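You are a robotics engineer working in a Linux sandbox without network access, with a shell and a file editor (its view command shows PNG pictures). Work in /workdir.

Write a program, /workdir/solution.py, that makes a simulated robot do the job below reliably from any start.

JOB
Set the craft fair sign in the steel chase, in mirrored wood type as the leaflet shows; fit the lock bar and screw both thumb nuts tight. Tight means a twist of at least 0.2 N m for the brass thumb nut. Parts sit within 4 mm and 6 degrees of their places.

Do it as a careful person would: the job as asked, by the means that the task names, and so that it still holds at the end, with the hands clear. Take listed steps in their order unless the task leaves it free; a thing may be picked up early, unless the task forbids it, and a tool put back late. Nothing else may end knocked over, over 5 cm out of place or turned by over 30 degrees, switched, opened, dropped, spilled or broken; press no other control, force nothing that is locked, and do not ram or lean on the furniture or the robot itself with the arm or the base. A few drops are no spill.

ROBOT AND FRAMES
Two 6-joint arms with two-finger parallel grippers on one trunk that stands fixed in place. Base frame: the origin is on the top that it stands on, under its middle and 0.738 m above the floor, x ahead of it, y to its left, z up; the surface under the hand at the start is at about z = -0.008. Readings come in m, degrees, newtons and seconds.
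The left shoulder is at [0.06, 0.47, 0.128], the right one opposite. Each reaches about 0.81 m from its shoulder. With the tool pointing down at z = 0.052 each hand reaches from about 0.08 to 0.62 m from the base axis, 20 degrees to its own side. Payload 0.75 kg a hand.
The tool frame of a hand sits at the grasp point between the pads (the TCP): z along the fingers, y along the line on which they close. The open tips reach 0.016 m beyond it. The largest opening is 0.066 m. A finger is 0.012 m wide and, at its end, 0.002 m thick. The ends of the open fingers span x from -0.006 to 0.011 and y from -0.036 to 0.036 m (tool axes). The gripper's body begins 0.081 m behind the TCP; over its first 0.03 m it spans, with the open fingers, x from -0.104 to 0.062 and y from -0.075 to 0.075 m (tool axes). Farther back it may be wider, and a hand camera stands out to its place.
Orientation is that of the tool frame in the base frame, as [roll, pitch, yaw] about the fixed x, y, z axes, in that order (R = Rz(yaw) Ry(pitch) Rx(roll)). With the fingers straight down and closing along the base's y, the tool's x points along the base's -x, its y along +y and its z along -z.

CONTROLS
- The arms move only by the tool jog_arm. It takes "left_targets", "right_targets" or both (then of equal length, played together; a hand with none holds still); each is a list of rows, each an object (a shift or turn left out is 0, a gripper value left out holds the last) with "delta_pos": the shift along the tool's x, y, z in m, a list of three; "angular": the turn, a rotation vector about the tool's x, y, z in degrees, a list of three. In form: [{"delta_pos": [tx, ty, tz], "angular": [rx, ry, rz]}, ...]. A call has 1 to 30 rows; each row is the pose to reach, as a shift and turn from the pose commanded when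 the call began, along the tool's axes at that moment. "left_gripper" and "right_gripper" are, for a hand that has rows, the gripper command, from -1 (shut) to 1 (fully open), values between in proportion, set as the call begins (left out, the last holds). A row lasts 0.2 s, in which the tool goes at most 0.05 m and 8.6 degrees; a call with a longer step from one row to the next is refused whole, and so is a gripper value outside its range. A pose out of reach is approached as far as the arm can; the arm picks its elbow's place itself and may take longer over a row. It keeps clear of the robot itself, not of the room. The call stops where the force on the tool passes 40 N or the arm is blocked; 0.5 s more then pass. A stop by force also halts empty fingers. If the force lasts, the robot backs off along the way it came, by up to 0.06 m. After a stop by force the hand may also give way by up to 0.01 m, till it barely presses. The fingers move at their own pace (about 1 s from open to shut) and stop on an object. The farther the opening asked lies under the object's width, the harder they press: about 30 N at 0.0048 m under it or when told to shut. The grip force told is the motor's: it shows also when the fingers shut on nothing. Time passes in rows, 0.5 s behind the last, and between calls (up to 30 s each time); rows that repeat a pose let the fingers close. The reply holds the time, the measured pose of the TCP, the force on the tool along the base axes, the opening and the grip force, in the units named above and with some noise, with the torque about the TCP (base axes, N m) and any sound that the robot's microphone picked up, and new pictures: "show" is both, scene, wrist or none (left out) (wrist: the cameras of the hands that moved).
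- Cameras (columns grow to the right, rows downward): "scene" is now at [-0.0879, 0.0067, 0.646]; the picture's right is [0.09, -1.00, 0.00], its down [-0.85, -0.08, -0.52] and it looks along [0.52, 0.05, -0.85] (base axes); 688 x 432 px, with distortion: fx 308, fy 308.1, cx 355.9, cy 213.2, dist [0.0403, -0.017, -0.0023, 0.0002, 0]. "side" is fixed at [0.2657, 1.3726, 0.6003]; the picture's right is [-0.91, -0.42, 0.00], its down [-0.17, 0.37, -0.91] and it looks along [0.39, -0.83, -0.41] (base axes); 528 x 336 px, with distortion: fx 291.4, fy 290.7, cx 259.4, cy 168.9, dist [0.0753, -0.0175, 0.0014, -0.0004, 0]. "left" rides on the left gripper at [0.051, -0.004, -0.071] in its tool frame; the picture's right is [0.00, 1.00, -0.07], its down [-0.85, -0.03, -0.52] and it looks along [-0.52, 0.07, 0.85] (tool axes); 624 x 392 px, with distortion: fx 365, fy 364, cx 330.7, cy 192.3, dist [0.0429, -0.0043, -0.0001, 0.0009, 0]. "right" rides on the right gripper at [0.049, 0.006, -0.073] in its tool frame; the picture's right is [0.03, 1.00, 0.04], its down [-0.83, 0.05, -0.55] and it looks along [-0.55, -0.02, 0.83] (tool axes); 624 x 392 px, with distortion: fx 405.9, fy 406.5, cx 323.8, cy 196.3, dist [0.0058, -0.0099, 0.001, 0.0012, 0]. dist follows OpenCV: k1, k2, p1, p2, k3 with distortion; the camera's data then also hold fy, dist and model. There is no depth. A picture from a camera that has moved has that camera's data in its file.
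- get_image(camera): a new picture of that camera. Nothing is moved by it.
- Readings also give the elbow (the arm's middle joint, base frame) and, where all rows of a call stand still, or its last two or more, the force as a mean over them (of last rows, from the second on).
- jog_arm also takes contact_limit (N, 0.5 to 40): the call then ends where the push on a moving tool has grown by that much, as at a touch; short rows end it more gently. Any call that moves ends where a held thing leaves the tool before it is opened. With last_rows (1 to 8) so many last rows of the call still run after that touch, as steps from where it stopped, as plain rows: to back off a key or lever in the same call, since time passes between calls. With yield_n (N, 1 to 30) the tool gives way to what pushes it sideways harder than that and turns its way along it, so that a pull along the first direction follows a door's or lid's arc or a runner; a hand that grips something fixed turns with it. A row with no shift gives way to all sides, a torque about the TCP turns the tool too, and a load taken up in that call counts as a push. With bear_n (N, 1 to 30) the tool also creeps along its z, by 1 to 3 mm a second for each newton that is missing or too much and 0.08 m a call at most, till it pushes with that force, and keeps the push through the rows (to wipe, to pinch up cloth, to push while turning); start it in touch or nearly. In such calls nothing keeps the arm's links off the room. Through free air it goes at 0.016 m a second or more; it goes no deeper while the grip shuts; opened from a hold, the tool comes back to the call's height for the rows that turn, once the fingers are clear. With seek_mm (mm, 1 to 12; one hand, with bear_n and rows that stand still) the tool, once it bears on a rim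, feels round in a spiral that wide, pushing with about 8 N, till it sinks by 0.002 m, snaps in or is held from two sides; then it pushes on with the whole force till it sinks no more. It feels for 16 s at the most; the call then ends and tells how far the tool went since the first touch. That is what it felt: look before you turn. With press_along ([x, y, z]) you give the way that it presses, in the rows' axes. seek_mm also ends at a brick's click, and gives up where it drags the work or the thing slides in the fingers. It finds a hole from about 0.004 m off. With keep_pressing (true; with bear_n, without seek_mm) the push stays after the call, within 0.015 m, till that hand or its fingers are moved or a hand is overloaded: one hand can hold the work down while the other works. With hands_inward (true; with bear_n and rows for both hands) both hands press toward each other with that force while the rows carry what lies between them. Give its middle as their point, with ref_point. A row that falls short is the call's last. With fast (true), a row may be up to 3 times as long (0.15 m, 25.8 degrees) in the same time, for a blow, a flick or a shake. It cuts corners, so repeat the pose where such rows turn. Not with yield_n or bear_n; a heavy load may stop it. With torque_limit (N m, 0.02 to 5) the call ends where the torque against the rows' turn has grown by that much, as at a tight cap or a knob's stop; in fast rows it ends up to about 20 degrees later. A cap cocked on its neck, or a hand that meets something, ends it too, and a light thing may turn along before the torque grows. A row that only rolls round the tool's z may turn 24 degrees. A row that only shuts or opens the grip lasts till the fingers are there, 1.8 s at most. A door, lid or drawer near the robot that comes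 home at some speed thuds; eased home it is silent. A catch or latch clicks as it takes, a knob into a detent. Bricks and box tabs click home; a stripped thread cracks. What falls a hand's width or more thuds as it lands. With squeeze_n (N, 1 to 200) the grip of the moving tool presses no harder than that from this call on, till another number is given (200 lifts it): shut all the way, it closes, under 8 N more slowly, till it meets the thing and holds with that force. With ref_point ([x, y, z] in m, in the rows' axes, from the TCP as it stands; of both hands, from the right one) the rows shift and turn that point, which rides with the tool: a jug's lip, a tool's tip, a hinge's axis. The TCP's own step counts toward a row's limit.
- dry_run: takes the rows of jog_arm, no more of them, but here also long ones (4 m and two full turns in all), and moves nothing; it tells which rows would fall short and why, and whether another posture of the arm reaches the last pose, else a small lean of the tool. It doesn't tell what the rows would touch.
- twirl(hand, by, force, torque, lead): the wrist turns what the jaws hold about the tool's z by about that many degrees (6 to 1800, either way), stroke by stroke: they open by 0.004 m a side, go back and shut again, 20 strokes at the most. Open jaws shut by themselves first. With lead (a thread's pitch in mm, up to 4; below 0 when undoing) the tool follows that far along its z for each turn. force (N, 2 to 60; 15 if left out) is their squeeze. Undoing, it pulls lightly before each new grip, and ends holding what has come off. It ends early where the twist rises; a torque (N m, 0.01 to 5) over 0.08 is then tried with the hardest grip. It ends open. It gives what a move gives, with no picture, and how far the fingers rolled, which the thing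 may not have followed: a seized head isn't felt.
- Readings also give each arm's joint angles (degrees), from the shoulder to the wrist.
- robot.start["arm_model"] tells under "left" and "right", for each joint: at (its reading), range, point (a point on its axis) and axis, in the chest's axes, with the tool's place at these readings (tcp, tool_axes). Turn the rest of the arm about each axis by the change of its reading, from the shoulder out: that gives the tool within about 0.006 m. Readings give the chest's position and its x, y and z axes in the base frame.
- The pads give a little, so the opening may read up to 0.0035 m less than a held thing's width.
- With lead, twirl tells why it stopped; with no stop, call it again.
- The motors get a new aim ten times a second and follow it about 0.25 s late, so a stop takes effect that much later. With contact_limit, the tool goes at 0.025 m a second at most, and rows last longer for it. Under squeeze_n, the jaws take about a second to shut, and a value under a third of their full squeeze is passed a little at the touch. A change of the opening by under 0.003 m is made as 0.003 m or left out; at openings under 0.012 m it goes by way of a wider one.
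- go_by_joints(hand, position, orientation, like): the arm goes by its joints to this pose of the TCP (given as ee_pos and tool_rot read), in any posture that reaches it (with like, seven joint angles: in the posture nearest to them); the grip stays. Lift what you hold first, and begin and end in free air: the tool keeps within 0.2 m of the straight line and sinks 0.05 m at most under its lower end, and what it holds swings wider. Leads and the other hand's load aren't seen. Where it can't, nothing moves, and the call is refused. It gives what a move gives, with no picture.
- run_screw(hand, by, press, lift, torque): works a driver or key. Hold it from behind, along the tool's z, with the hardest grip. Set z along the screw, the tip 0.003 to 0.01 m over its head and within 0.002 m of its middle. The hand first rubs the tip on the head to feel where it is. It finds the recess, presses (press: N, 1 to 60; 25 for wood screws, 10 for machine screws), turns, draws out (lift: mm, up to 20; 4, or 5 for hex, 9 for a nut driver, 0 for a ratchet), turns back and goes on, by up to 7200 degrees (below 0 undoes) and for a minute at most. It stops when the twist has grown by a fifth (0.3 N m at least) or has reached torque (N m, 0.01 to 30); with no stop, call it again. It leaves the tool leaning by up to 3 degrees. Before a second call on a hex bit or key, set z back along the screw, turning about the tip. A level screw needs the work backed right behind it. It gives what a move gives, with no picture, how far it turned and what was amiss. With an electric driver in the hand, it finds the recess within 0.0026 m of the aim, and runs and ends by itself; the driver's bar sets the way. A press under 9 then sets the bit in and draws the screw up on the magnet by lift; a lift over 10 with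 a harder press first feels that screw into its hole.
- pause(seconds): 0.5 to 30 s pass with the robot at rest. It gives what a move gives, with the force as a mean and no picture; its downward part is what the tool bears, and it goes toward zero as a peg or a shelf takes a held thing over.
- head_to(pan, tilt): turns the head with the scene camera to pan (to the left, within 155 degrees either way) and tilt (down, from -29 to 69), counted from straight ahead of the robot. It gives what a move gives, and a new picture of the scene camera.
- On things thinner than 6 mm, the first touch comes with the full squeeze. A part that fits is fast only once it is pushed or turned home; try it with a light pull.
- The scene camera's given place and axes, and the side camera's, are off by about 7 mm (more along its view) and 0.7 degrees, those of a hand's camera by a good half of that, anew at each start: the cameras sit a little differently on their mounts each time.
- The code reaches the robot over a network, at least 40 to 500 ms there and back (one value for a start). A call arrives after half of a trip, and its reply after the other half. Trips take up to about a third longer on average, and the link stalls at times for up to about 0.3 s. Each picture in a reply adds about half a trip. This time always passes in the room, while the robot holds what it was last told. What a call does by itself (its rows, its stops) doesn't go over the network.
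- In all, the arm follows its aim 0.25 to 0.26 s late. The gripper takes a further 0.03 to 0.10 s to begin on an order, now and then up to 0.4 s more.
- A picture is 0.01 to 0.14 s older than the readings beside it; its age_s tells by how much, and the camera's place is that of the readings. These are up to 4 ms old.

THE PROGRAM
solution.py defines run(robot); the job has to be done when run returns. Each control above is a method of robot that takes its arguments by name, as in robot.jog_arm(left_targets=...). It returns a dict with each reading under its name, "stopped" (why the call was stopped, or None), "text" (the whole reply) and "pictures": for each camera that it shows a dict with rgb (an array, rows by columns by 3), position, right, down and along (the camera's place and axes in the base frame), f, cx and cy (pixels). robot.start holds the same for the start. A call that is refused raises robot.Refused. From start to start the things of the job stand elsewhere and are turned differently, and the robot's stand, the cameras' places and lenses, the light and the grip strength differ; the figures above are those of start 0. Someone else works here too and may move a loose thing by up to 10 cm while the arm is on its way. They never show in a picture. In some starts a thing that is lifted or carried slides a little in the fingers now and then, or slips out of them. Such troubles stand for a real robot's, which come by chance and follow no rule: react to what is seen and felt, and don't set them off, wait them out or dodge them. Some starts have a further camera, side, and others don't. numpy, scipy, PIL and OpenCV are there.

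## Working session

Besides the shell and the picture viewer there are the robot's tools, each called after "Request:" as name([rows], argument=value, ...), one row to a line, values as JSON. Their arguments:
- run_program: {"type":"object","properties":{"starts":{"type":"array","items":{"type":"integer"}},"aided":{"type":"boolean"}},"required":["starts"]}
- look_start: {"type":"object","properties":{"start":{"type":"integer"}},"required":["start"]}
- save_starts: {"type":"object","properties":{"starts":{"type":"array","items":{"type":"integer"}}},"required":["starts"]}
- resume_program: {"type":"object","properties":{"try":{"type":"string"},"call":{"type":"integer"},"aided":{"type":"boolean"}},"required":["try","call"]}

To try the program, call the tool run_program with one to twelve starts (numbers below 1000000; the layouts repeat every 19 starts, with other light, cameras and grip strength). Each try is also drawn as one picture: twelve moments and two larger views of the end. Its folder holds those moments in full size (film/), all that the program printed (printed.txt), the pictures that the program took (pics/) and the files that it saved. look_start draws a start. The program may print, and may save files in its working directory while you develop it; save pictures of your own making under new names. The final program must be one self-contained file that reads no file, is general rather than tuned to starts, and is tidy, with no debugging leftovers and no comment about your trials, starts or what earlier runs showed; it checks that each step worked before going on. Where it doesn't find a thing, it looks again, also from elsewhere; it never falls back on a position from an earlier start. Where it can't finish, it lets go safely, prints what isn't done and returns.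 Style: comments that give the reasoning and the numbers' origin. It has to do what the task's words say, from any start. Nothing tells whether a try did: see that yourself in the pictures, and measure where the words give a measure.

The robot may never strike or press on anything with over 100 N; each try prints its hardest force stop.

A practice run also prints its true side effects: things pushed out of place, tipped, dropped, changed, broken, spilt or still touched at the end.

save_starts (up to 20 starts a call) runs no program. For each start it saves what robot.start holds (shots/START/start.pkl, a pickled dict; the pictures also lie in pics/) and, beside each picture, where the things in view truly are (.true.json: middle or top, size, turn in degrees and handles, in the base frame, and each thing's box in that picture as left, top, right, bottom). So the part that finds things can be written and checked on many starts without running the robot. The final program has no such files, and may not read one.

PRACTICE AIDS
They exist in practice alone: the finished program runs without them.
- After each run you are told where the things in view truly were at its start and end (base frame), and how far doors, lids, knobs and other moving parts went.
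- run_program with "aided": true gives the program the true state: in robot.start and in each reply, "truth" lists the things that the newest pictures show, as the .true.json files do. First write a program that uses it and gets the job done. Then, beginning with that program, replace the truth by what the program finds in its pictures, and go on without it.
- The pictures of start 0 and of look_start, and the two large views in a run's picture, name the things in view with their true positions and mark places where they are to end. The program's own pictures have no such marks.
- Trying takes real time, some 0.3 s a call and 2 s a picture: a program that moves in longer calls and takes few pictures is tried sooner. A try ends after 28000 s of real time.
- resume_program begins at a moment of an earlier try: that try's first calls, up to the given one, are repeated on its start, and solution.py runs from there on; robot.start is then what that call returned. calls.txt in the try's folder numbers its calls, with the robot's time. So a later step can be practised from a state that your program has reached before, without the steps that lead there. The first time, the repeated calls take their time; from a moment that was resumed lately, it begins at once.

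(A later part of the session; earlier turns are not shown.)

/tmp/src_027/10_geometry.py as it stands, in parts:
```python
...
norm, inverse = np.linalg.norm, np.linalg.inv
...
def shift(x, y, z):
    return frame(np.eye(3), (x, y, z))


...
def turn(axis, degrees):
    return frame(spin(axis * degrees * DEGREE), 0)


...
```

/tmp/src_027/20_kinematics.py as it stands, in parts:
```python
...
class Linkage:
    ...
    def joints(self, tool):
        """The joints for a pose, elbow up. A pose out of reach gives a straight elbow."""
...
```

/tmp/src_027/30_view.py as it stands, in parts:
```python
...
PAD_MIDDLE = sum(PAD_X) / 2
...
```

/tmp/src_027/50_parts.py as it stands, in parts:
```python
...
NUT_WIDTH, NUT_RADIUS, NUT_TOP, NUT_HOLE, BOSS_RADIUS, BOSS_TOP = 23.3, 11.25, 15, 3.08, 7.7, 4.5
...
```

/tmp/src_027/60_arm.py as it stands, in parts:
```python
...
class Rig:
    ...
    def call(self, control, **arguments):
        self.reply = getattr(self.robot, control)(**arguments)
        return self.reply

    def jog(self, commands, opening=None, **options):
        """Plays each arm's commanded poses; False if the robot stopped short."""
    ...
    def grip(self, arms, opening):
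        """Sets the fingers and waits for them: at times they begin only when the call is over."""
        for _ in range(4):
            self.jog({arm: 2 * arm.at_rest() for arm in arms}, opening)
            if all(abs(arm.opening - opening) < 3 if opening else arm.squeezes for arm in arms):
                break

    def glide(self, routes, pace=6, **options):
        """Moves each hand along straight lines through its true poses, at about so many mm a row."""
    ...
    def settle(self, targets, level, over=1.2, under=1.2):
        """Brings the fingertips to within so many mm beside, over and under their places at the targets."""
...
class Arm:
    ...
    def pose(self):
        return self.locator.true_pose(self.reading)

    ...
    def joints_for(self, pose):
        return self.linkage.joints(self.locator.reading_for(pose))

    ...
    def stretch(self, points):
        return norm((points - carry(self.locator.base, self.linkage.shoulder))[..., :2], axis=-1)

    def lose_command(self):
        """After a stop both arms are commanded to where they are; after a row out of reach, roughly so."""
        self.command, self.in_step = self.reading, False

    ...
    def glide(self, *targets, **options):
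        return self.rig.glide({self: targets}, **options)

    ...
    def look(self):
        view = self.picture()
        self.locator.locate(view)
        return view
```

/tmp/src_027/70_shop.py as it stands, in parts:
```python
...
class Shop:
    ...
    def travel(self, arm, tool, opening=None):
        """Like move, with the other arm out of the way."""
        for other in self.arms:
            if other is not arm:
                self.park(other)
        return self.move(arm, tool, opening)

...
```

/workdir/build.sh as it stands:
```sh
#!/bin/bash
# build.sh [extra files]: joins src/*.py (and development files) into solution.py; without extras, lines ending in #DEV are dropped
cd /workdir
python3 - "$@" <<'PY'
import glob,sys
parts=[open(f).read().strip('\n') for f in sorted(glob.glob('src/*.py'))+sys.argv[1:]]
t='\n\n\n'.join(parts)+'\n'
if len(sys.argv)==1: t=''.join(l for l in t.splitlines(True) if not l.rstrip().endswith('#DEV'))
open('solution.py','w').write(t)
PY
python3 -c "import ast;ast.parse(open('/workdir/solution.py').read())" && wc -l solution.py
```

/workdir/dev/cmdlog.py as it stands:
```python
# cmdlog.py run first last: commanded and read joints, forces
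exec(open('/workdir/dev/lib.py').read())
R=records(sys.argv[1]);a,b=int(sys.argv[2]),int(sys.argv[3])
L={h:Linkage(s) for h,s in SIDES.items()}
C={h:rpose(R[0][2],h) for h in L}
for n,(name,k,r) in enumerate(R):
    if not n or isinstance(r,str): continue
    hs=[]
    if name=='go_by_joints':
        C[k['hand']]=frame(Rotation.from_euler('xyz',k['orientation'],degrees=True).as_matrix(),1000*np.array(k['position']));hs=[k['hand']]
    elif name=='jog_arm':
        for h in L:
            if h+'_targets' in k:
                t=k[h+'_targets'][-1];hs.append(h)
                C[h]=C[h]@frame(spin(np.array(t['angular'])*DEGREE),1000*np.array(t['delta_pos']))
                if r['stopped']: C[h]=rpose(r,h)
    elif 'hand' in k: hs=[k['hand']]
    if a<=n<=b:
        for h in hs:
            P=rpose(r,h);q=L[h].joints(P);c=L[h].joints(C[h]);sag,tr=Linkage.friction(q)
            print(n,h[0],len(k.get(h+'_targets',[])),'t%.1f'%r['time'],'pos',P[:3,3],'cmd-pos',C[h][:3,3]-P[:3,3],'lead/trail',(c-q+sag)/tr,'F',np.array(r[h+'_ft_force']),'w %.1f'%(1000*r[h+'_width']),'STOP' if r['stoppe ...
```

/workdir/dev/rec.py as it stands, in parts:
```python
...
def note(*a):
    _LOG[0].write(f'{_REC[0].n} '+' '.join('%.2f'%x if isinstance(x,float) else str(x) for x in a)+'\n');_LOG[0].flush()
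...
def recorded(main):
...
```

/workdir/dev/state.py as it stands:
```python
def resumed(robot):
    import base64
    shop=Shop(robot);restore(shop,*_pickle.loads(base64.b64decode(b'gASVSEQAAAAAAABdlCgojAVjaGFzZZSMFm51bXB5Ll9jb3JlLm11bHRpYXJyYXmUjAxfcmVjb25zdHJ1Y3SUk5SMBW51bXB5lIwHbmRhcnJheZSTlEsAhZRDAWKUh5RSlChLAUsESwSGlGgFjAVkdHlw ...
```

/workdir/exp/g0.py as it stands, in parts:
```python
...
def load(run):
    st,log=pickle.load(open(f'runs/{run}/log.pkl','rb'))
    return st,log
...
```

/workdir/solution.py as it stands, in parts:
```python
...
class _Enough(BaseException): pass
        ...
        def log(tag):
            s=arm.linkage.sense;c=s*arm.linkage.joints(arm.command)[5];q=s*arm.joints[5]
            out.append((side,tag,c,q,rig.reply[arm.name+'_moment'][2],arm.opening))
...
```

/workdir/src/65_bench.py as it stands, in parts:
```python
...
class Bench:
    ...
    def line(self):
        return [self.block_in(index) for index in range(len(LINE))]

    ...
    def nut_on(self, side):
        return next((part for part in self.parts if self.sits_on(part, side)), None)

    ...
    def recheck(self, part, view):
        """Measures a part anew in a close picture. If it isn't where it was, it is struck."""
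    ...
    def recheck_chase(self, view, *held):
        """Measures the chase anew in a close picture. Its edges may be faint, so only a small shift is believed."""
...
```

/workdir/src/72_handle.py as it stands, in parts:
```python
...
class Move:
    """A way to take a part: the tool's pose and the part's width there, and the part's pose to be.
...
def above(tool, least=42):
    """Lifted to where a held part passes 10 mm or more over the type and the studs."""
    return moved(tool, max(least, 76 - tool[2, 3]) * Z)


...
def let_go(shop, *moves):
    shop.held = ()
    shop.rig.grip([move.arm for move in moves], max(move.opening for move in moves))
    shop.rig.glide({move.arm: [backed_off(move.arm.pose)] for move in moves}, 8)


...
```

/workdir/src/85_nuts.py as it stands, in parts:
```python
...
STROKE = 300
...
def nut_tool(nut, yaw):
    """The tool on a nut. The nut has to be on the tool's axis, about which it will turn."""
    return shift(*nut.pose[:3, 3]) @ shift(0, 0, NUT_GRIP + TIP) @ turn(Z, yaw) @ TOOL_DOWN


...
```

```bash
cd /workdir && grep -aE "truth|limit" runs/029_start110/notes.txt | cut -c1-150; cat > dev/t_h.py <<'EOF'
import pickle,sys,numpy as np,cv2
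o=pickle.load(open(sys.argv[1],'rb'));ims=[]
for side in (1,-1):
    im=np.full((500,600,3),255,np.uint8);R=[r for r in o if r[0]==side and r[1]<10];q0=R[0][3]
    for t in np.arange(-.1,.51,.1): cv2.line(im,(0,int(400-t*800)),(600,int(400-t*800)),(200,200,200));cv2.putText(im,'%.1f'%t,(0,int(400-t*800)),0,.4,(0,0,0))
    for a in range(-1,7): cv2.line(im,(100+70*a,0),(100+70*a,500),(220,220,220))
    P=[(int(100+70*(r[3]-q0)),int(400-800*.152*(r[2]-r[3]))) for r in R]
    for i in range(1,len(P)): c=[(0,0,255),(255,0,0)][R[i][1]%2];cv2.line(im,P[i-1],P[i],c);cv2.circle(im,P[i],2,c,-1)
    ims.append(im);print(side,np.polyfit([r[2]-r[3] for r in R],[r[4] for r in R],1),'free',[round(.152*(r[2]-r[3]),3) for r in o if r[0]==side and r[1]>=10][:14])
cv2.imwrite('v/a.png',np.hstack(ims))
EOF
python3 dev/t_h.py runs/029_start110/hys.pkl | sed 's/np.float64//g'
```

```text
5 truth [([0.3, 0.363, 0.039], 135.0), ([0.305, 0.035, 0.039], 158.0)]
74 truth [([0.3, 0.363, 0.039], 131.0), ([0.305, 0.035, 0.039], 158.0)]
76 limit 0.10 lag0 0.33 moved -0.00 0.05 stopped in row 6 (left hand): the torque grew by the amount asked; the commanded pose is n
78 truth [([0.3, 0.363, 0.039], 131.0), ([0.305, 0.035, 0.039], 158.0)]
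80 limit 0.15 lag0 0.38 moved 0.37 0.06 stopped in row 6 (left hand): the torque grew by the amount asked; the commanded pose is n
82 truth [([0.3, 0.363, 0.039], 131.0), ([0.305, 0.035, 0.039], 158.0)]
84 limit 0.20 lag0 -0.17 moved 0.20 0.06 stopped in row 8 (left hand): the torque grew by the amount asked; the commanded pose is n
86 truth [([0.3, 0.363, 0.039], 131.0), ([0.305, 0.035, 0.039], 158.0)]
88 limit 0.25 lag0 0.36 moved 1.16 0.07 stopped in row 12 (left hand): the torque grew by the amount asked; the commanded pose is 
90 truth [([0.3, 0.363, 0.039], 130.0), ([0.305, 0.035, 0.039], 158.0)]
92 limit 0.30 lag0 0.13 moved 0.76 0.06 stopped in row 10 (left hand): the torque grew by the amount asked; the commanded pose is 
94 truth [([0.3, 0.363, 0.039], 130.0), ([0.305, 0.035, 0.039], 158.0)]
126 truth [([0.3, 0.363, 0.039], 130.0), ([0.305, 0.035, 0.039], 158.0)]
194 truth [([0.3, 0.363, 0.039], 130.0), ([0.305, 0.035, 0.039], 162.0)]
199 limit 0.10 lag0 -0.02 moved 0.77 0.01 stopped in row 8 (left hand): the torque grew by the amount asked; the commanded pose is n
201 truth [([0.3, 0.363, 0.039], 130.0), ([0.305, 0.035, 0.039], 161.0)]
203 limit 0.15 lag0 -0.14 moved 1.80 0.01 stopped in row 10 (left hand): the torque grew by the amount asked; the commanded pose is 
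205 truth [([0.3, 0.363, 0.039], 130.0), ([0.305, 0.035, 0.039], 161.0)]
211 limit 0.20 lag0 0.04 moved 3.45 0.03 stopped in row 16 (left hand): the torque grew by the amount asked; the commanded pose is 
213 truth [([0.3, 0.363, 0.039], 130.0), ([0.304, 0.035, 0.039], 160.0)]
216 limit 0.25 lag0 -0.07 moved 7.32 -0.01 stopped in row 29 (left hand): the torque grew by the amount asked; the commanded pose is 
218 truth [([0.3, 0.363, 0.039], 130.0), ([0.304, 0.035, 0.039], 159.0)]
223 limit 0.30 lag0 -0.01 moved 8.13 0.28 None
225 truth [([0.3, 0.363, 0.039], 130.0), ([0.304, 0.035, 0.039], 157.0)]
1 [0.12635876 0.03725042] free [(0.036), (0.076), (0.083), (0.05), (0.118), (0.084), (0.022), (-0.014), (-0.009), (0.047), (-0.039), (-0.045), (0.031), (0.093)]
-1 [0.14058318 0.00841458] free [(0.04), (0.038), (0.037), (0.058), (0.025), (0.024), (-0.006), (-0.035), (-0.034), (-0.07), (-0.007), (-0.036), (0.04), (0.023)]
```

View /workdir/v/a.png

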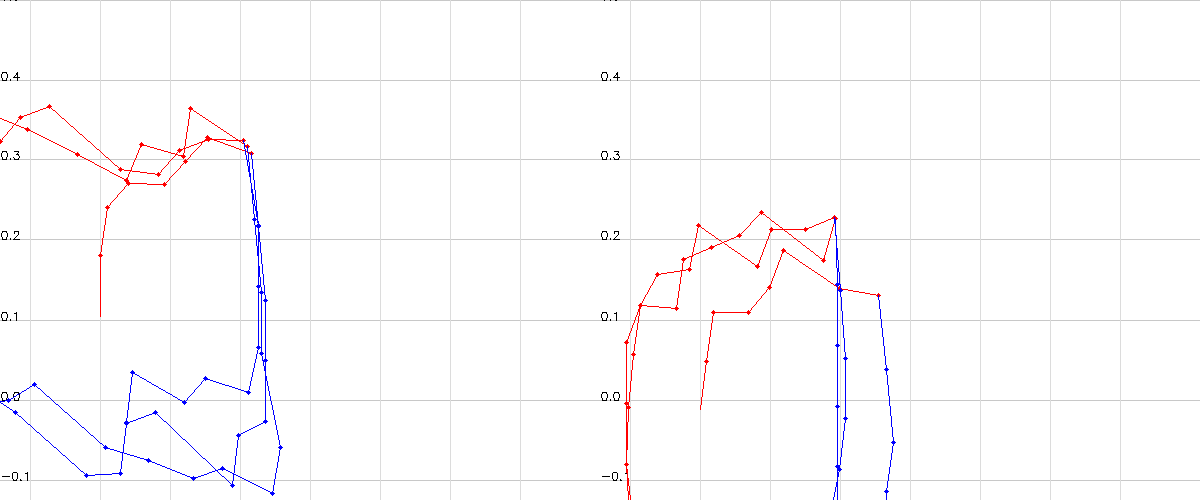

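```bash
cd /workdir && cat > dev/x.py <<'EOF'
def main(robot):
    shop=resumed(robot);rig,bench=shop.rig,shop.bench;out=[]
    def yaws(): return [t['yaw'] for t in rig.reply.get('truth',[]) if 'nut' in t['name']],[(t['centre'][:2],t['yaw']) for t in rig.reply.get('truth',[]) if 'chase' in t['name']]
    for side,plan in ((1,['tw','tw','r8','r8','r8','r14','r14','r14','r24','r24','tw']),(-1,['r8','r8','r8','r8','r14','r14','r14','r24','r24','tw','tw'])):
        nut=bench.nut_on(side);arm=min(shop.arms,key=lambda arm: arm.stretch(nut.middle))
        wb=STROKE/2+arm.linkage.sense*arm.joints_for(nut_tool(nut,0))[5]-40
        move=Move(arm,nut,nut_tool(nut,wb),nut.scale*NUT_WIDTH)
        shop.travel(arm,above(move.tool),move.opening);bench.recheck(nut,arm.look());arm.glide(nut_tool(nut,wb),pace=4)
        bench.recheck(nut,arm.look());note('start',yaws())
        for p in plan:
            rig.settle({arm:nut_tool(nut,wb)@shift(-PAD_MIDDLE*(p!='tw'),0,0)},.8,2,3);rig.grip([arm],0)
            w0=arm.opening;p0=arm.pose;q0=arm.joints[5]
            if p=='tw':
                r=rig.call('twirl',hand=arm.name,by=60,force=60,torque=.6,lead=1);arm.lose_command()
            else:
                axis=shift(PAD_MIDDLE,0,0)
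                rig.jog({arm:[arm.command@axis@turn(Z,int(p[1:]))@inverse(axis)]})
            m=rig.reply[arm.name+'_moment'][2];w1=arm.opening;d=arm.pose[:3,3]-p0[:3,3];q=arm.joints[5]-q0
            rig.grip([arm],move.opening);v=arm.look();bench.recheck_chase(v);bench.recheck(nut,v)
            note('did',p,m,'open',w0,w1,'rolled',q,d,yaws())
        let_go(shop,move)
run=recorded(main)
EOF
./build.sh dev/rec.py dev/state.py dev/x.py
```

```text
2656 solution.py
```

Request:
resume_program(try="028_start110", call=579, aided=true)

```text
start 110: the program ran to its end; ended at 1488 s after 169 calls; force stops 2, the hardest at 52 N; side effects: none; picture: runs/030_start110/film.png
truly, at the start (base frame, m): steel type chase middle [0.327, 0.199, 0.026], turned -89.0 degrees; letter r block middle [0.178, -0.186, 0.01], turned 105.0 degrees; letter i block middle [0.183, 0.595, 0.016], turned -61.0 degrees; letter a block middle [0.274, 0.579, 0.022], turned -46.0 degrees; letter f block middle [0.331, 0.458, 0.022], turned 157.0 degrees; flower block middle [0.376, -0.034, 0.022], turned -146.0 degrees; letter t block middle [0.366, 0.59, 0.022], turned 95.0 degrees; letter f block middle [0.368, -0.204, 0.022], turned 24.0 degrees; letter a block middle [0.227, 0.516, 0.022], turned 9.0 degrees; letter r block middle [0.283, -0.256, 0.012], turned 39.0 degrees; letter c block middle [0.334, -0.136, 0.022], turned -86.0 degrees; lock bar middle [0.236, 0.198, 0.016], turned 92.0 degrees; brass thumb nut middle [0.509, 0.36, 0.018], turned 115.0 degrees; brass thumb nut middle [0.477, 0.235, 0.018], turned -116.0 degrees; purple t-shirt middle [0.352, -0.365, 0.031], its own corners (two of the hem, then the upper outer ends) [[0.265, -0.375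, 0.0], [0.339, -0.36, 0.0], [0.4, -0.463, 0.0], [0.292, -0.291, 0.0]], the middle of its top edge [0.441, -0.389, 0.0], 21% lying open; blue work board middle [0.371, 0.2, 0.005], turned -89.0 degrees
truly, at the end (base frame, m): steel type chase middle [0.327, 0.199, 0.026], turned -89.0 degrees; letter r block middle [0.33, 0.309, 0.031], turned -89.0 degrees; letter i block middle [0.33, 0.289, 0.031], turned 91.0 degrees; letter a block middle [0.332, 0.143, 0.031], turned -89.0 degrees; letter f block middle [0.331, 0.244, 0.031], turned -89.0 degrees; letter f block middle [0.332, 0.168, 0.031], turned -89.0 degrees; letter a block middle [0.33, 0.268, 0.031], turned -89.0 degrees; letter r block middle [0.332, 0.116, 0.031], turned -89.0 degrees; letter c block middle [0.333, 0.09, 0.031], turned -89.0 degrees; lock bar middle [0.303, 0.199, 0.026], turned 91.0 degrees; brass thumb nut middle [0.3, 0.363, 0.039], turned 135.0 degrees; brass thumb nut middle [0.305, 0.035, 0.039], turned 156.0 degrees; purple t-shirt middle [0.352, -0.365, 0.031], its own corners (two of the hem, then the upper outer ends) [[0.265, -0.375, 0.0], [0.339, -0.36, 0.0], [0.4, -0.463, 0.0], [0.292, -0.291, 0.0]], the middle of its top edge [0.441, -0.389, 0.0], 21% lying open; blue work board middle [0.371, 0.2, 0.005], turned -89.0 degrees; typesetting leaflet middle [0.681, 0.22, 0.131], turned -89.0 degrees
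```

```bash
cd /workdir && grep -av "  chase" runs/030_start110/notes.txt | cut -c1-330
```

```text
4 start ([135.0, 158.0], [([0.327, 0.199], -89.0)])
10   > twirl fingers rolled: 60.0 / strokes: 1
12 did tw 0.06 open 23.20 36.20 rolled -59.45 [-2.57  0.74 -0.58] ([134.0, 158.0], [([0.327, 0.199], -89.0)])
17   > twirl fingers rolled: 60.0 / strokes: 1
19 did tw -0.04 open 23.20 37.00 rolled -59.97 [-0.08 -0.83  0.79] ([134.0, 158.0], [([0.327, 0.199], -89.0)])
26 did r8 0.15 open 23.20 23.50 rolled -7.05 [ 0.43 -0.19  0.69] ([134.0, 158.0], [([0.327, 0.199], -89.0)])
32 did r8 0.17 open 23.20 23.50 rolled -6.93 [ 0.24 -0.02  0.5 ] ([134.0, 158.0], [([0.327, 0.199], -89.0)])
41 did r8 0.10 open 23.20 23.50 rolled -6.88 [ 0.14 -0.31  0.3 ] ([134.0, 158.0], [([0.327, 0.199], -89.0)])
50 did r14 0.08 open 23.20 23.50 rolled -13.40 [ 0.49 -0.07  0.59] ([134.0, 158.0], [([0.327, 0.199], -89.0)])
59 did r14 0.04 open 23.20 23.20 rolled -13.68 [ 0.38 -0.82  0.39] ([134.0, 158.0], [([0.327, 0.199], -89.0)])
65 did r14 0.04 open 23.20 23.50 rolled -12.99 [ 0.42 -0.91  1.01] ([134.0, 158.0], [([0.327, 0.199], -89.0)])
74 did r24 0.11 open 23.20 22.50 rolled -23.19 [-0.07 -0.71 -0.01] ([134.0, 158.0], [([0.327, 0.199], -89.0)])
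77   > jog_arm stopped in row 1 (left hand): the force on the tool passed its limit at 49 N (the readings are from after the stop); the commanded pose is now the measured one
84 did r24 0.02 open 0.00 0.00 rolled -23.39 [ 0.24  0.11 -0.02] ([134.0, 158.0], [([0.327, 0.199], -89.0)])
86   > jog_arm stopped in row 1 (left hand): the force on the tool passed its limit at 52 N (the readings are from after the stop); the commanded pose is now the measured one
91   > twirl fingers rolled: 0.0 / strokes: 0 / stopped: the jaws are shut, and hold nothing
93 did tw 0.10 open 0.00 0.00 rolled 0.00 [0. 0. 0.] ([134.0, 158.0], [([0.327, 0.199], -89.0)])
100 start ([158.0], [([0.327, 0.199], -89.0)])
105 did r8 0.26 open 22.50 23.00 rolled -6.12 [0.9  0.84 0.09] ([158.0], [([0.327, 0.199], -89.0)])
114 did r8 0.26 open 22.50 22.70 rolled -6.09 [ 0.97  0.7  -0.  ] ([157.0], [([0.327, 0.199], -89.0)])
119 did r8 0.35 open 22.50 22.70 rolled -5.79 [0.68 0.4  0.01] ([157.0], [([0.327, 0.199], -89.0)])
124 did r8 0.35 open 22.50 22.70 rolled -5.55 [ 0.58  0.31 -0.09] ([157.0], [([0.327, 0.199], -89.0)])
129 did r14 0.24 open 22.50 23.20 rolled -12.10 [-0.67 -1.19 -0.11] ([157.0], [([0.327, 0.199], -89.0)])
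134 did r14 0.31 open 22.50 23.20 rolled -12.28 [1.97 0.96 0.01] ([157.0], [([0.327, 0.199], -89.0)])
140 did r14 0.23 open 22.50 23.20 rolled -12.14 [1.76 0.9  0.41] ([157.0], [([0.327, 0.199], -89.0)])
145 did r24 0.19 open 22.50 23.50 rolled -22.46 [3.04 1.01 0.51] ([157.0], [([0.327, 0.199], -89.0)])
153 did r24 0.17 open 22.50 23.50 rolled -22.50 [3.71 0.73 0.32] ([157.0], [([0.327, 0.199], -89.0)])
156   > twirl fingers rolled: 60.0 / strokes: 1
158 did tw 0.06 open 22.50 35.20 rolled -59.60 [-1.56  2.74 -0.34] ([156.0], [([0.327, 0.199], -89.0)])
165   > twirl fingers rolled: 60.0 / strokes: 1
167 did tw 0.00 open 22.50 36.00 rolled -59.79 [-2.42  2.99  2.1 ] ([156.0], [([0.327, 0.199], -89.0)])
169 end: sim 1488.30 real 239.34 cpu 3.71
```

```bash
cd /workdir && cat > dev/x.py <<'EOF'
def main(robot):
    shop=resumed(robot);rig,bench=shop.rig,shop.bench;out=[]
    def yaws(): return [t['yaw'] for t in rig.reply.get('truth',[]) if 'nut' in t['name']]
    for side,ph in ((1,-52),(-1,-42)):
        nut=bench.nut_on(side);arm=min(shop.arms,key=lambda arm: arm.stretch(nut.middle))
        wb=STROKE/2+arm.linkage.sense*arm.joints_for(nut_tool(nut,0))[5]+ph
        move=Move(arm,nut,nut_tool(nut,wb),nut.scale*NUT_WIDTH)
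        shop.travel(arm,above(move.tool),move.opening);bench.recheck(nut,arm.look());arm.glide(nut_tool(nut,wb),pace=4)
        bench.recheck(nut,arm.look());note('start',yaws());y0=yaws()[0 if side==1 else -1]
        for mid,step,rows in ((2.8,2,1),(2.8,.4,5),(2.8,.1,20),(1,.4,5),(4.5,.4,5)):
            rig.settle({arm:nut_tool(nut,wb+yaws()[0 if side==1 else -1]-y0+6)@shift(-mid,0,0)},.6,2,3);rig.grip([arm],0)
            axis=shift(mid,0,0);p0=(arm.pose@axis)[:3,3];log=[]
            for k in range(10):
                rig.jog({arm:[arm.command@axis@turn(Z,step*(j+1))@inverse(axis) for j in range(rows)]})
                log.append('%.2f/%.1f'%(.152*arm.linkage.sense*(arm.linkage.joints(arm.command)[5]-arm.joints[5]),arm.opening))
            d=(arm.pose@axis)[:3,3]-p0
            rig.grip([arm],move.opening);v=arm.look();bench.recheck_chase(v);bench.recheck(nut,v)
            note('did',mid,step,*log,d[:2],yaws());arm.look()
        let_go(shop,move)
run=recorded(main)
EOF
sed -i 's/((1,-52),(-1,-42))/((1,-32),(-1,-40))/' dev/x.py; ./build.sh dev/rec.py dev/state.py dev/x.py
```

```text
2654 solution.py
```

Request:
resume_program(try="028_start110", call=579, aided=true)

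```text
start 110: the program ran to its end; ended at 1591 s after 186 calls; force stops 0; side effects: none; picture: runs/031_start110/film.png
truly, at the start (base frame, m): steel type chase middle [0.327, 0.199, 0.026], turned -89.0 degrees; letter r block middle [0.178, -0.186, 0.01], turned 105.0 degrees; letter i block middle [0.183, 0.595, 0.016], turned -61.0 degrees; letter a block middle [0.274, 0.579, 0.022], turned -46.0 degrees; letter f block middle [0.331, 0.458, 0.022], turned 157.0 degrees; flower block middle [0.376, -0.034, 0.022], turned -146.0 degrees; letter t block middle [0.366, 0.59, 0.022], turned 95.0 degrees; letter f block middle [0.368, -0.204, 0.022], turned 24.0 degrees; letter a block middle [0.227, 0.516, 0.022], turned 9.0 degrees; letter r block middle [0.283, -0.256, 0.012], turned 39.0 degrees; letter c block middle [0.334, -0.136, 0.022], turned -86.0 degrees; lock bar middle [0.236, 0.198, 0.016], turned 92.0 degrees; brass thumb nut middle [0.509, 0.36, 0.018], turned 115.0 degrees; brass thumb nut middle [0.477, 0.235, 0.018], turned -116.0 degrees; purple t-shirt middle [0.352, -0.365, 0.031], its own corners (two of the hem, then the upper outer ends) [[0.265, -0.375, 0.0], [0.339, -0.36, 0.0], [0.4, -0.463, 0.0], [0.292, -0.291, 0.0]], the middle of its top edge [0.441, -0.389, 0.0], 21% lying open; blue work board middle [0.371, 0.2, 0.005], turned -89.0 degrees
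truly, at the end (base frame, m): steel type chase middle [0.326, 0.2, 0.026], turned -89.0 degrees; letter r block middle [0.329, 0.31, 0.031], turned -89.0 degrees; letter i block middle [0.329, 0.29, 0.031], turned 91.0 degrees; letter a block middle [0.331, 0.144, 0.031], turned -89.0 degrees; letter f block middle [0.33, 0.244, 0.031], turned -89.0 degrees; flower block middle [0.33, 0.218, 0.031], turned 91.0 degrees; letter t block middle [0.331, 0.191, 0.031], turned -89.0 degrees; letter f block middle [0.331, 0.169, 0.031], turned -89.0 degrees; letter a block middle [0.33, 0.269, 0.031], turned -89.0 degrees; letter r block middle [0.332, 0.116, 0.031], turned -89.0 degrees; letter c block middle [0.332, 0.091, 0.031], turned -89.0 degrees; lock bar middle [0.302, 0.199, 0.026], turned 91.0 degrees; brass thumb nut middle [0.3, 0.363, 0.039], turned 123.0 degrees; brass thumb nut middle [0.304, 0.035, 0.039], turned 148.0 degrees; blue work board middle [0.371, 0.2, 0.005], turned -89.0 degrees; purple t-shirt middle [0.352, -0.365, 0.031], its own corners (two of the hem, then the upper outer ends) [[0.265, -0.375, 0.0], [0.339, -0.36, 0.0], [0.4, -0.463, 0.0], [0.292, -0.291, 0.0]], the middle of its top edge [0.441, -0.389, 0.0], 21% lying open
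```

```bash
cd /workdir && grep -av "  chase" runs/031_start110/notes.txt | cut -c1-330;  python3 dev/cmdlog.py 030_start110 71 78 | cut -c1-200
```

```text
4 start [135.0, 158.0]
21 did 2.80 2 0.17/22.5 0.26/22.5 0.27/22.5 0.33/22.5 0.27/22.7 0.30/23.0 0.26/23.0 0.29/23.2 0.27/23.2 0.25/23.5 [0.11 2.16] [133.0, 158.0]
36 did 2.80 0.40 0.23/22.5 0.29/22.5 0.32/22.5 0.38/22.5 0.39/22.7 0.32/23.0 0.33/23.0 0.20/23.2 0.24/23.2 0.27/23.5 [0.11 1.54] [131.0, 158.0]
52 did 2.80 0.10 0.20/22.5 0.25/22.5 0.29/22.5 0.37/22.5 0.39/22.5 0.41/22.7 0.32/22.7 0.24/23.0 0.28/23.0 0.28/23.2 [0.11 0.66] [126.0, 158.0]
71 did 1 0.40 0.15/22.5 0.24/22.5 0.27/22.5 0.38/22.5 0.37/22.7 0.30/22.7 0.23/23.0 0.23/23.0 0.21/23.0 0.15/23.2 [-0.78 -1.92] [124.0, 158.0]
87 did 4.50 0.40 0.22/22.5 0.25/22.5 0.30/22.5 0.37/22.5 0.38/22.7 0.29/23.0 0.37/23.0 0.31/23.2 0.31/23.2 0.22/23.5 [0.27 0.8 ] [123.0, 158.0]
94 start [158.0]
109 did 2.80 2 0.01/22.7 0.12/22.5 0.19/22.5 0.23/22.5 0.29/22.5 0.30/22.5 0.29/22.7 0.25/23.0 0.29/23.0 0.21/23.2 [2.   1.82] [157.0]
128 did 2.80 0.40 -0.02/22.7 0.07/22.7 0.12/22.5 0.18/22.5 0.27/22.5 0.32/22.5 0.37/22.5 0.24/23.0 0.30/23.0 0.27/23.0 [1.43 1.27] [155.0]
147 did 2.80 0.10 0.04/22.7 0.05/22.5 0.13/22.5 0.15/22.5 0.24/22.5 0.25/22.5 0.32/22.5 0.34/22.7 0.31/22.7 0.26/23.0 [0.75 0.39] [151.0]
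166 did 1 0.40 0.04/22.7 0.09/22.5 0.13/22.5 0.19/22.5 0.26/22.5 0.32/22.5 0.31/22.7 0.27/23.0 0.25/23.0 0.25/23.2 [2.08 1.09] [149.0]
183 did 4.50 0.40 0.09/22.7 0.03/22.5 0.16/22.5 0.18/22.5 0.16/22.5 0.26/22.5 0.33/22.5 0.26/22.7 0.23/23.0 0.27/23.0 [2.33 1.42] [148.0]
186 end: sim 1590.80 real 557.37 cpu 3.14
71 l 2 t1363.0 pos [299.5 363.4  56.3] cmd-pos [0.71 7.57 2.31] lead/trail [    3.06    -0.36     1.34   -20.5      1.98 -1395.94] F [-2.6  0.9  0.5] w 23.2 
72 l 1 t1363.9 pos [299.6 362.6  56.3] cmd-pos [0.31 9.5  2.32] lead/trail [    1.21    -0.66     1.67   -20.71     2.39 -1401.91] F [-6.7  1.4  0.4] w 22.5 
73 l 2 t1365.0 pos [302.9 361.2  60. ] cmd-pos [-1.16 10.31  1.44] lead/trail [    1.62     0.1      1.27   -21.68     5.17 -1395.79] F [ 0.5 -0.2 -4.9] w 35.5 
74 l 1 t1365.9 pos [304.8 360.2  63.4] cmd-pos [-3.53 14.87  1.79] lead/trail [    1.08     0.07     1.11   -27.2     10.33 -1394.05] F [-0.2 -0.8 -4.6] w 35.5 
75 l 3 t1367.4 pos [307.2 364.   63.4] cmd-pos [ -8.86   3.51 -10.22] lead/trail [    5.17     2.61     4.71    -8.54    -2.6  -1393.02] F [-2.   2.5 15.3] w 36.2 
76 l 1 t1368.3 pos [306.9 364.2  63.1] cmd-pos [ -4.8   -4.26 -20.71] lead/trail [    4.39     6.5      6.21     5.05   -18.29 -1401.2 ] F [-0.6  3.5 38.3] w 35.7 
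77 l 1 t1369.3 pos [306.9 364.2  63.4] cmd-pos [0. 0. 0.] lead/trail [0.   1.21 0.8  0.   0.   0.  ] F [-3.   0.5  4.5] w 35.7 STOP
78 l 2 t1370.4 pos [306.7 364.5  63.4] cmd-pos [ 2.81 -1.39  4.17] lead/trail [-0.18  0.08 -0.08  0.74 -0.13 -1.2 ] F [-0.3  0.4 -3.7] w 0.0 
```

```bash
cd /workdir && ls && ls src dev && cat build.sh && wc -l src/* && cat src/85_nuts.py
```

```text
build.sh
dev
exp
lay.py
mont.py
pics
runs
shots
solution.py
src
start0
v
dev:
cmdlog.py
ed.py
jlog.py
lib.py
mkstate.py
ov.py
ov2.py
ov3.py
rec.py
show.py
state.py
sum.sh
t.py
t_ch.py
t_cover.py
t_dry.py
t_f.py
t_find.py
t_glyph.py
t_h.py
t_hard.py
t_heldnut.py
t_lead.py
t_line.py
t_loc.py
t_n2.py
t_n3.py
t_n4.py
t_nut.py
t_nuts.py
t_nutzoom.py
t_onstud.py
t_plan.py
t_pull.py
t_recall.py
tr.py
x.py

src:
00_header.py
10_geometry.py
20_kinematics.py
30_view.py
40_locate.py
50_parts.py
55_find.py
60_arm.py
65_bench.py
70_shop.py
72_handle.py
75_type.py
80_bar.py
85_nuts.py
90_run.py
#!/bin/bash
# build.sh [extra files]: joins src/*.py (and development files) into solution.py; without extras, lines ending in #DEV are dropped
cd /workdir
python3 - "$@" <<'PY'
import glob,sys
parts=[open(f).read().strip('\n') for f in sorted(glob.glob('src/*.py'))+sys.argv[1:]]
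t='\n\n\n'.join(parts)+'\n'
if len(sys.argv)==1: t=''.join(l for l in t.splitlines(True) if not l.rstrip().endswith('#DEV'))
open('solution.py','w').write(t)
PY
python3 -c "import ast;ast.parse(open('/workdir/solution.py').read())" && wc -l solution.py
    21 src/00_header.py
    92 src/10_geometry.py
    75 src/20_kinematics.py
   177 src/30_view.py
   201 src/40_locate.py
   271 src/50_parts.py
   365 src/55_find.py
   198 src/60_arm.py
   219 src/65_bench.py
   141 src/70_shop.py
   324 src/72_handle.py
   149 src/75_type.py
   118 src/80_bar.py
   142 src/85_nuts.py
    51 src/90_run.py
  2544 total
# ------------------------------------------------------------------------------------------------
# Screwing on the thumb nuts
# ------------------------------------------------------------------------------------------------

# The fingertips are this high up the nut, which is knurled from 4 mm up.
NUT_GRIP = 5
# The nut drops this far over the stud before its thread takes. From there it has some seven turns
# to go, of a mm each.
THREAD_START = 4.2
# The hand rolls from -175 to 175 degrees.
STROKE = 300
# The twist is read from the wrist's motor, with up to 0.09 N m of friction and 0.04 of noise in it.
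# So a nut is turned to FIRM if the fingers hold that much, and at TIGHT it has the 0.2 N m asked for.
FIRM, TIGHT = 0.42, 0.33


def nut_tool(nut, yaw):
    """The tool on a nut. The nut has to be on the tool's axis, about which it will turn."""
    return shift(*nut.pose[:3, 3]) @ shift(0, 0, NUT_GRIP + TIP) @ turn(Z, yaw) @ TOOL_DOWN


def nut_move(bench, arms, nut, side):
    """The best way to take a nut straight onto a stud, if there is one."""
    if nut.lean > 8:
        return None
    # Over the stud the camera is to be on the inner side, from where it sees the end of the chase.
    inward = -side * bench.chase.pose[:3, 1]
    moves = []
    for arm, yaw in itertools.product(arms, range(0, 360, 20)):
        axes = spin(Z * (np.arctan2(inward[1], inward[0]) + (180 - yaw) * DEGREE)) @ aligned(nut.pose, nut.pose[:3, 2], Z)[:3, :3]
        target = frame(axes, bench.stud_top(side) - THREAD_START * Z)
        moves.append(Move(arm, nut, nut_tool(nut, yaw), nut.scale * NUT_WIDTH, target, bench.chase))
    moves.sort(key=lambda move: move.cost)
    return next((move for move in moves if move.possible(bench, move.tool) and move.possible(bench, move.there())), None)


def put_nut_on(shop, side):
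    """Takes the next step toward having a nut on a stud."""
    bench, top = shop.bench, shop.bench.stud_top(side)

    def loose(_views=()):
        likeliest = sorted(bench.of(NUT), key=lambda nut: nut.support)[-2:]
        return [nut for nut in likeliest if not bench.sits_on(nut, -side)]

    if not shop.search(loose, shop.last_spot):
        raise Stuck("a thumb nut was not found")
    if bench.nut_on(side):
        return
    nut = look_closer(shop, min(loose(), key=lambda nut: norm(nut.middle - top) - norm(nut.middle - bench.stud_top(-side))))
    move = nut and fetch(shop, nut, top, lambda on, part: nut_move(on, shop.arms, part, side))
    if move and bring(shop, move) and slip_on(shop, [move], THREAD_START, THREAD_START):
        release(shop, move)


def roll(arm, degrees, step, **options):
    """Rolls the hand by up to step degrees a row; False if it is stopped."""
    count = int(abs(degrees) / step) + 1
    return arm.rig.jog({arm: [arm.command @ turn(Z, degrees * (row + 1) / count) for row in range(count)]}, **options)


def pull_tight(move):
    """Turns the gripped nut about its own axis in small steps; gives the greatest twist that was read."""
    arm, most = move.arm, 0
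    axis = shift(*carry(inverse(move.tool), move.part.middle))
    start = (arm.pose @ axis)[:2, 3]
    for _ in range(9):
        turned = arm.rig.jog({arm: [arm.command @ axis @ turn(Z, 5) @ inverse(axis)]})
        twist = arm.rig.reply[f"{arm.name}_moment"][2]
        most = max(most, twist)
        note('  twist', arm.rig.reply[f"{arm.name}_moment"][2], 'lag', 0.152 * abs(arm.linkage.joints(arm.command)[5] - arm.joints[5]), (arm.pose @ axis)[:2, 3] - start, arm.opening)  #DEV
        # Fingers that slip on the knurl lose their twist and soon roll off the nut.
        slips = most > TIGHT and twist < most - 0.06 or norm((arm.pose @ axis)[:2, 3] - start) > 2
        if not turned or most >= FIRM or slips:
            break
    return most


def screw_down(shop, side):
    """Runs the nut on a stud down, stroke by stroke, and tightens it; True if it is tight."""
    rig, bench, nut = shop.rig, shop.bench, shop.bench.nut_on(side)
    arm = min(shop.arms, key=lambda arm: arm.stretch(nut.middle))
    wound_back = STROKE / 2 + arm.linkage.sense * arm.joints_for(nut_tool(nut, 0))[5]
    move = Move(arm, nut, nut_tool(nut, wound_back), nut.scale * NUT_WIDTH)
    shop.travel(arm, above(move.tool), move.opening)

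    def nut_seen():
        view = arm.look()
        bench.recheck_chase(view)
        return bench.recheck(nut, view) and bench.sits_on(nut, side)

    if not nut_seen():
        return False
    arm.glide(nut_tool(nut, wound_back), pace=4)
    bears, twists = False, []
    for _ in range(20):
        before = copy.copy(nut)
        if not nut_seen():
            # From so close too little of the chase shows. The next look from above decides.
            bench.note(before)
            break
        height = nut.pose[2, 3] - bench.scale * (PLATE_TOP + BAR_TOP)
        note('  nut', nut.pose[:2, 3] - bench.stud_top(side)[:2], height, nut.lean)  #DEV
        # The middle of the pads, which hold best there, is not on the axis of the hand.
        move.tool = nut_tool(nut, wound_back) @ shift(-PAD_MIDDLE * bears, 0, 0)
        rig.settle({arm: move.tool}, 0.8, 2, 3)
        rig.grip([arm], 0)
        if not move.holds:
            break
        if bears:
            twists.append(pull_tight(move) if height < 2.5 else 0)
            bears = twists[-1] > 0.2
            if twists[-1] >= FIRM or len(twists) > 2 and max(twists) >= TIGHT:
                break
        else:
            # A light push makes the thread take.
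            arm.follow([arm.joints_for(moved(arm.pose, -1.5 * Z))])
            bears = not roll(arm, STROKE, 10.1, torque_limit=0.12)
            note('  stroke', arm.joints[5], rig.reply[f"{arm.name}_moment"][2], rig.reply[f"{arm.name}_ft_force"], six(gap(move.tool, arm.pose))[:3])  #DEV
        rig.grip([arm], move.opening)
        # The push and the thread take the fingertips down to where they could swing into the bar.
        if (sunk := gap(arm.pose, move.tool)[2]) > 1.5:
            arm.follow([arm.joints_for(moved(arm.pose, sunk * Z))])
        if not roll(arm, -STROKE / 2 - arm.linkage.sense * arm.joints[5], 23):
            break
    let_go(shop, move)
    return max(twists, default=0) >= TIGHT


def screw_nut(shop, side):
    for _ in range(12):
        if shop.bench.nut_on(side):
            tight = screw_down(shop, side)
            # The twist may have turned the chase.
            inspect_line(shop)
            if tight:
                return
        else:
            put_nut_on(shop, side)
            if shop.held:
                put_away(shop)
                inspect_line(shop)
    raise Stuck("a thumb nut would not go on tight")
```

```bash
cd /workdir && cat dev/x.py && cat dev/mkstate.py && cat dev/rec.py && ls runs | tail -30
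```

```text
def main(robot):
    shop=resumed(robot);rig,bench=shop.rig,shop.bench;out=[]
    def yaws(): return [t['yaw'] for t in rig.reply.get('truth',[]) if 'nut' in t['name']]
    for side,ph in ((1,-32),(-1,-40)):
        nut=bench.nut_on(side);arm=min(shop.arms,key=lambda arm: arm.stretch(nut.middle))
        wb=STROKE/2+arm.linkage.sense*arm.joints_for(nut_tool(nut,0))[5]+ph
        move=Move(arm,nut,nut_tool(nut,wb),nut.scale*NUT_WIDTH)
        shop.travel(arm,above(move.tool),move.opening);bench.recheck(nut,arm.look());arm.glide(nut_tool(nut,wb),pace=4)
        bench.recheck(nut,arm.look());note('start',yaws());y0=yaws()[0 if side==1 else -1]
        for mid,step,rows in ((2.8,2,1),(2.8,.4,5),(2.8,.1,20),(1,.4,5),(4.5,.4,5)):
            rig.settle({arm:nut_tool(nut,wb+yaws()[0 if side==1 else -1]-y0+6)@shift(-mid,0,0)},.6,2,3);rig.grip([arm],0)
            axis=shift(mid,0,0);p0=(arm.pose@axis)[:3,3];log=[]
            for k in range(10):
                rig.jog({arm:[arm.command@axis@turn(Z,step*(j+1))@inverse(axis) for j in range(rows)]})
                log.append('%.2f/%.1f'%(.152*arm.linkage.sense*(arm.linkage.joints(arm.command)[5]-arm.joints[5]),arm.opening))
            d=(arm.pose@axis)[:3,3]-p0
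            rig.grip([arm],move.opening);v=arm.look();bench.recheck_chase(v);bench.recheck(nut,v)
            note('did',mid,step,*log,d[:2],yaws());arm.look()
        let_go(shop,move)
run=recorded(main)
# mkstate.py run call -> dev/state.py with resumed(robot), the program's state after that call
exec(open('/workdir/dev/lib.py').read())
import base64
at=replay(sys.argv[1]);n=int(sys.argv[2]);s=at.snap(n+1);c=at.R[n][2]['snap'][2] if n+1<len(at.R) else s[2]
open('/workdir/dev/state.py','w').write(f'''def resumed(robot):
    import base64
    shop=Shop(robot);restore(shop,*_pickle.loads(base64.b64decode({base64.b64encode(pickle.dumps((s,c)))!r})));return shop
''')
# ---- development only: records every call for offline replay
import pickle as _pickle, traceback as _traceback, time as _time
np.set_printoptions(precision=2,suppress=True,linewidth=200)
_SHOP=[];_init=Shop.__init__
def _i2(s,r): _init(s,r);_SHOP[:]=[s]
Shop.__init__=_i2
def snapshot(shop):
    return ([(getattr(p.shape,'sign',p.shape.name),p.pose.copy(),p.scale,p.support) for p in shop.bench.parts],
            [(a.locator.state.copy(),copy.copy(a.locator.covariance),a.locator.mount,a.locator.last_reading) for a in shop.arms],
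            [(a.command,a.in_step,a in shop.parked) for a in shop.arms])
class Recorder:
    def __init__(s,robot):
        s.robot=robot;s.start=robot.start;s.Refused=robot.Refused;s.f=open('rec.pkl','wb');s.n=0;s.put('start',{},robot.start)
    def put(s,name,kw,r):
        if isinstance(r,dict):
            r=dict(r);r['pictures']={k:{**p,'rgb':cv2.imencode('.png',p['rgb'])[1]} for k,p in (r.get('pictures') or {}).items() if k in('left','right')}
            r['snap']=snapshot(_SHOP[0]) if _SHOP else None
        _pickle.dump((name,kw,r),s.f);s.f.flush()
    def __getattr__(s,name):
        def f(**kw):
            s.n+=1
            if s.n>globals().get('CALL_LIMIT',1100): raise _Enough
            try: r=getattr(s.robot,name)(**kw)
            except s.robot.Refused as e: s.put(name,kw,str(e));note('REFUSED',name,str(e)[:200]);raise
            s.put(name,kw,r);s.t=r.get('time',0)
            extra=[l for l in r['text'].split('\n') if not l.startswith(('time','left_','right_','chest','head pan','left joints','right joints','picture','image','stops so far'))]
            if r.get('stopped') or extra: note('  >',name,' / '.join(extra)[:600] or r['stopped'])
            return r
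        return f
class _Enough(BaseException): pass
_REC=[];_LOG=[]
def note(*a):
    _LOG[0].write(f'{_REC[0].n} '+' '.join('%.2f'%x if isinstance(x,float) else str(x) for x in a)+'\n');_LOG[0].flush()
def six(d): return np.round(np.r_[d[:3],d[3:6]/DEGREE],2)
def recorded(main):
    def run(robot):
        _REC[:]=[Recorder(robot)];_LOG[:]=[open('notes.txt','w')];t=_time.time()
        try: main(_REC[0])
        except _Enough: print('call limit')
        except Exception: note(_traceback.format_exc());raise
        finally:
            if _SHOP: _pickle.dump(snapshot(_SHOP[0]),open('last.pkl','wb'))
            note('end: sim',_REC[0].__dict__.get('t'),'real',_time.time()-t,'cpu',_time.process_time())
    return run
def restore(shop,snap,cmds=None):
    b=shop.bench
    for k,pose,sc,su in snap[0]:
        b.parts.append(Part({'chase':CHASE,'lock bar':BAR,'thumb nut':NUT,**BLOCKS}[k],pose.copy(),sc,su))
    for a,l in zip(shop.arms,snap[1]): a.locator.state,a.locator.covariance,a.locator.mount,a.locator.last_reading=copy.deepcopy(l);a.locator.calibrated=True
    for a,(c,i,p) in zip(shop.arms,cmds or snap[2]):
        a.command,a.in_step=c,i
        if p: shop.parked.add(a)
run=recorded(run)
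026_start18
026_start3
026_start4
027_start19
027_start20
027_start21
027_start22
027_start23
027_start24
027_start25
027_start26
027_start27
027_start28
027_start29
027_start30
028_start101
028_start102
028_start103
028_start105
028_start107
028_start108
028_start109
028_start110
028_start111
028_start112
028_start113
028_start97
029_start110
030_start110
031_start110
```

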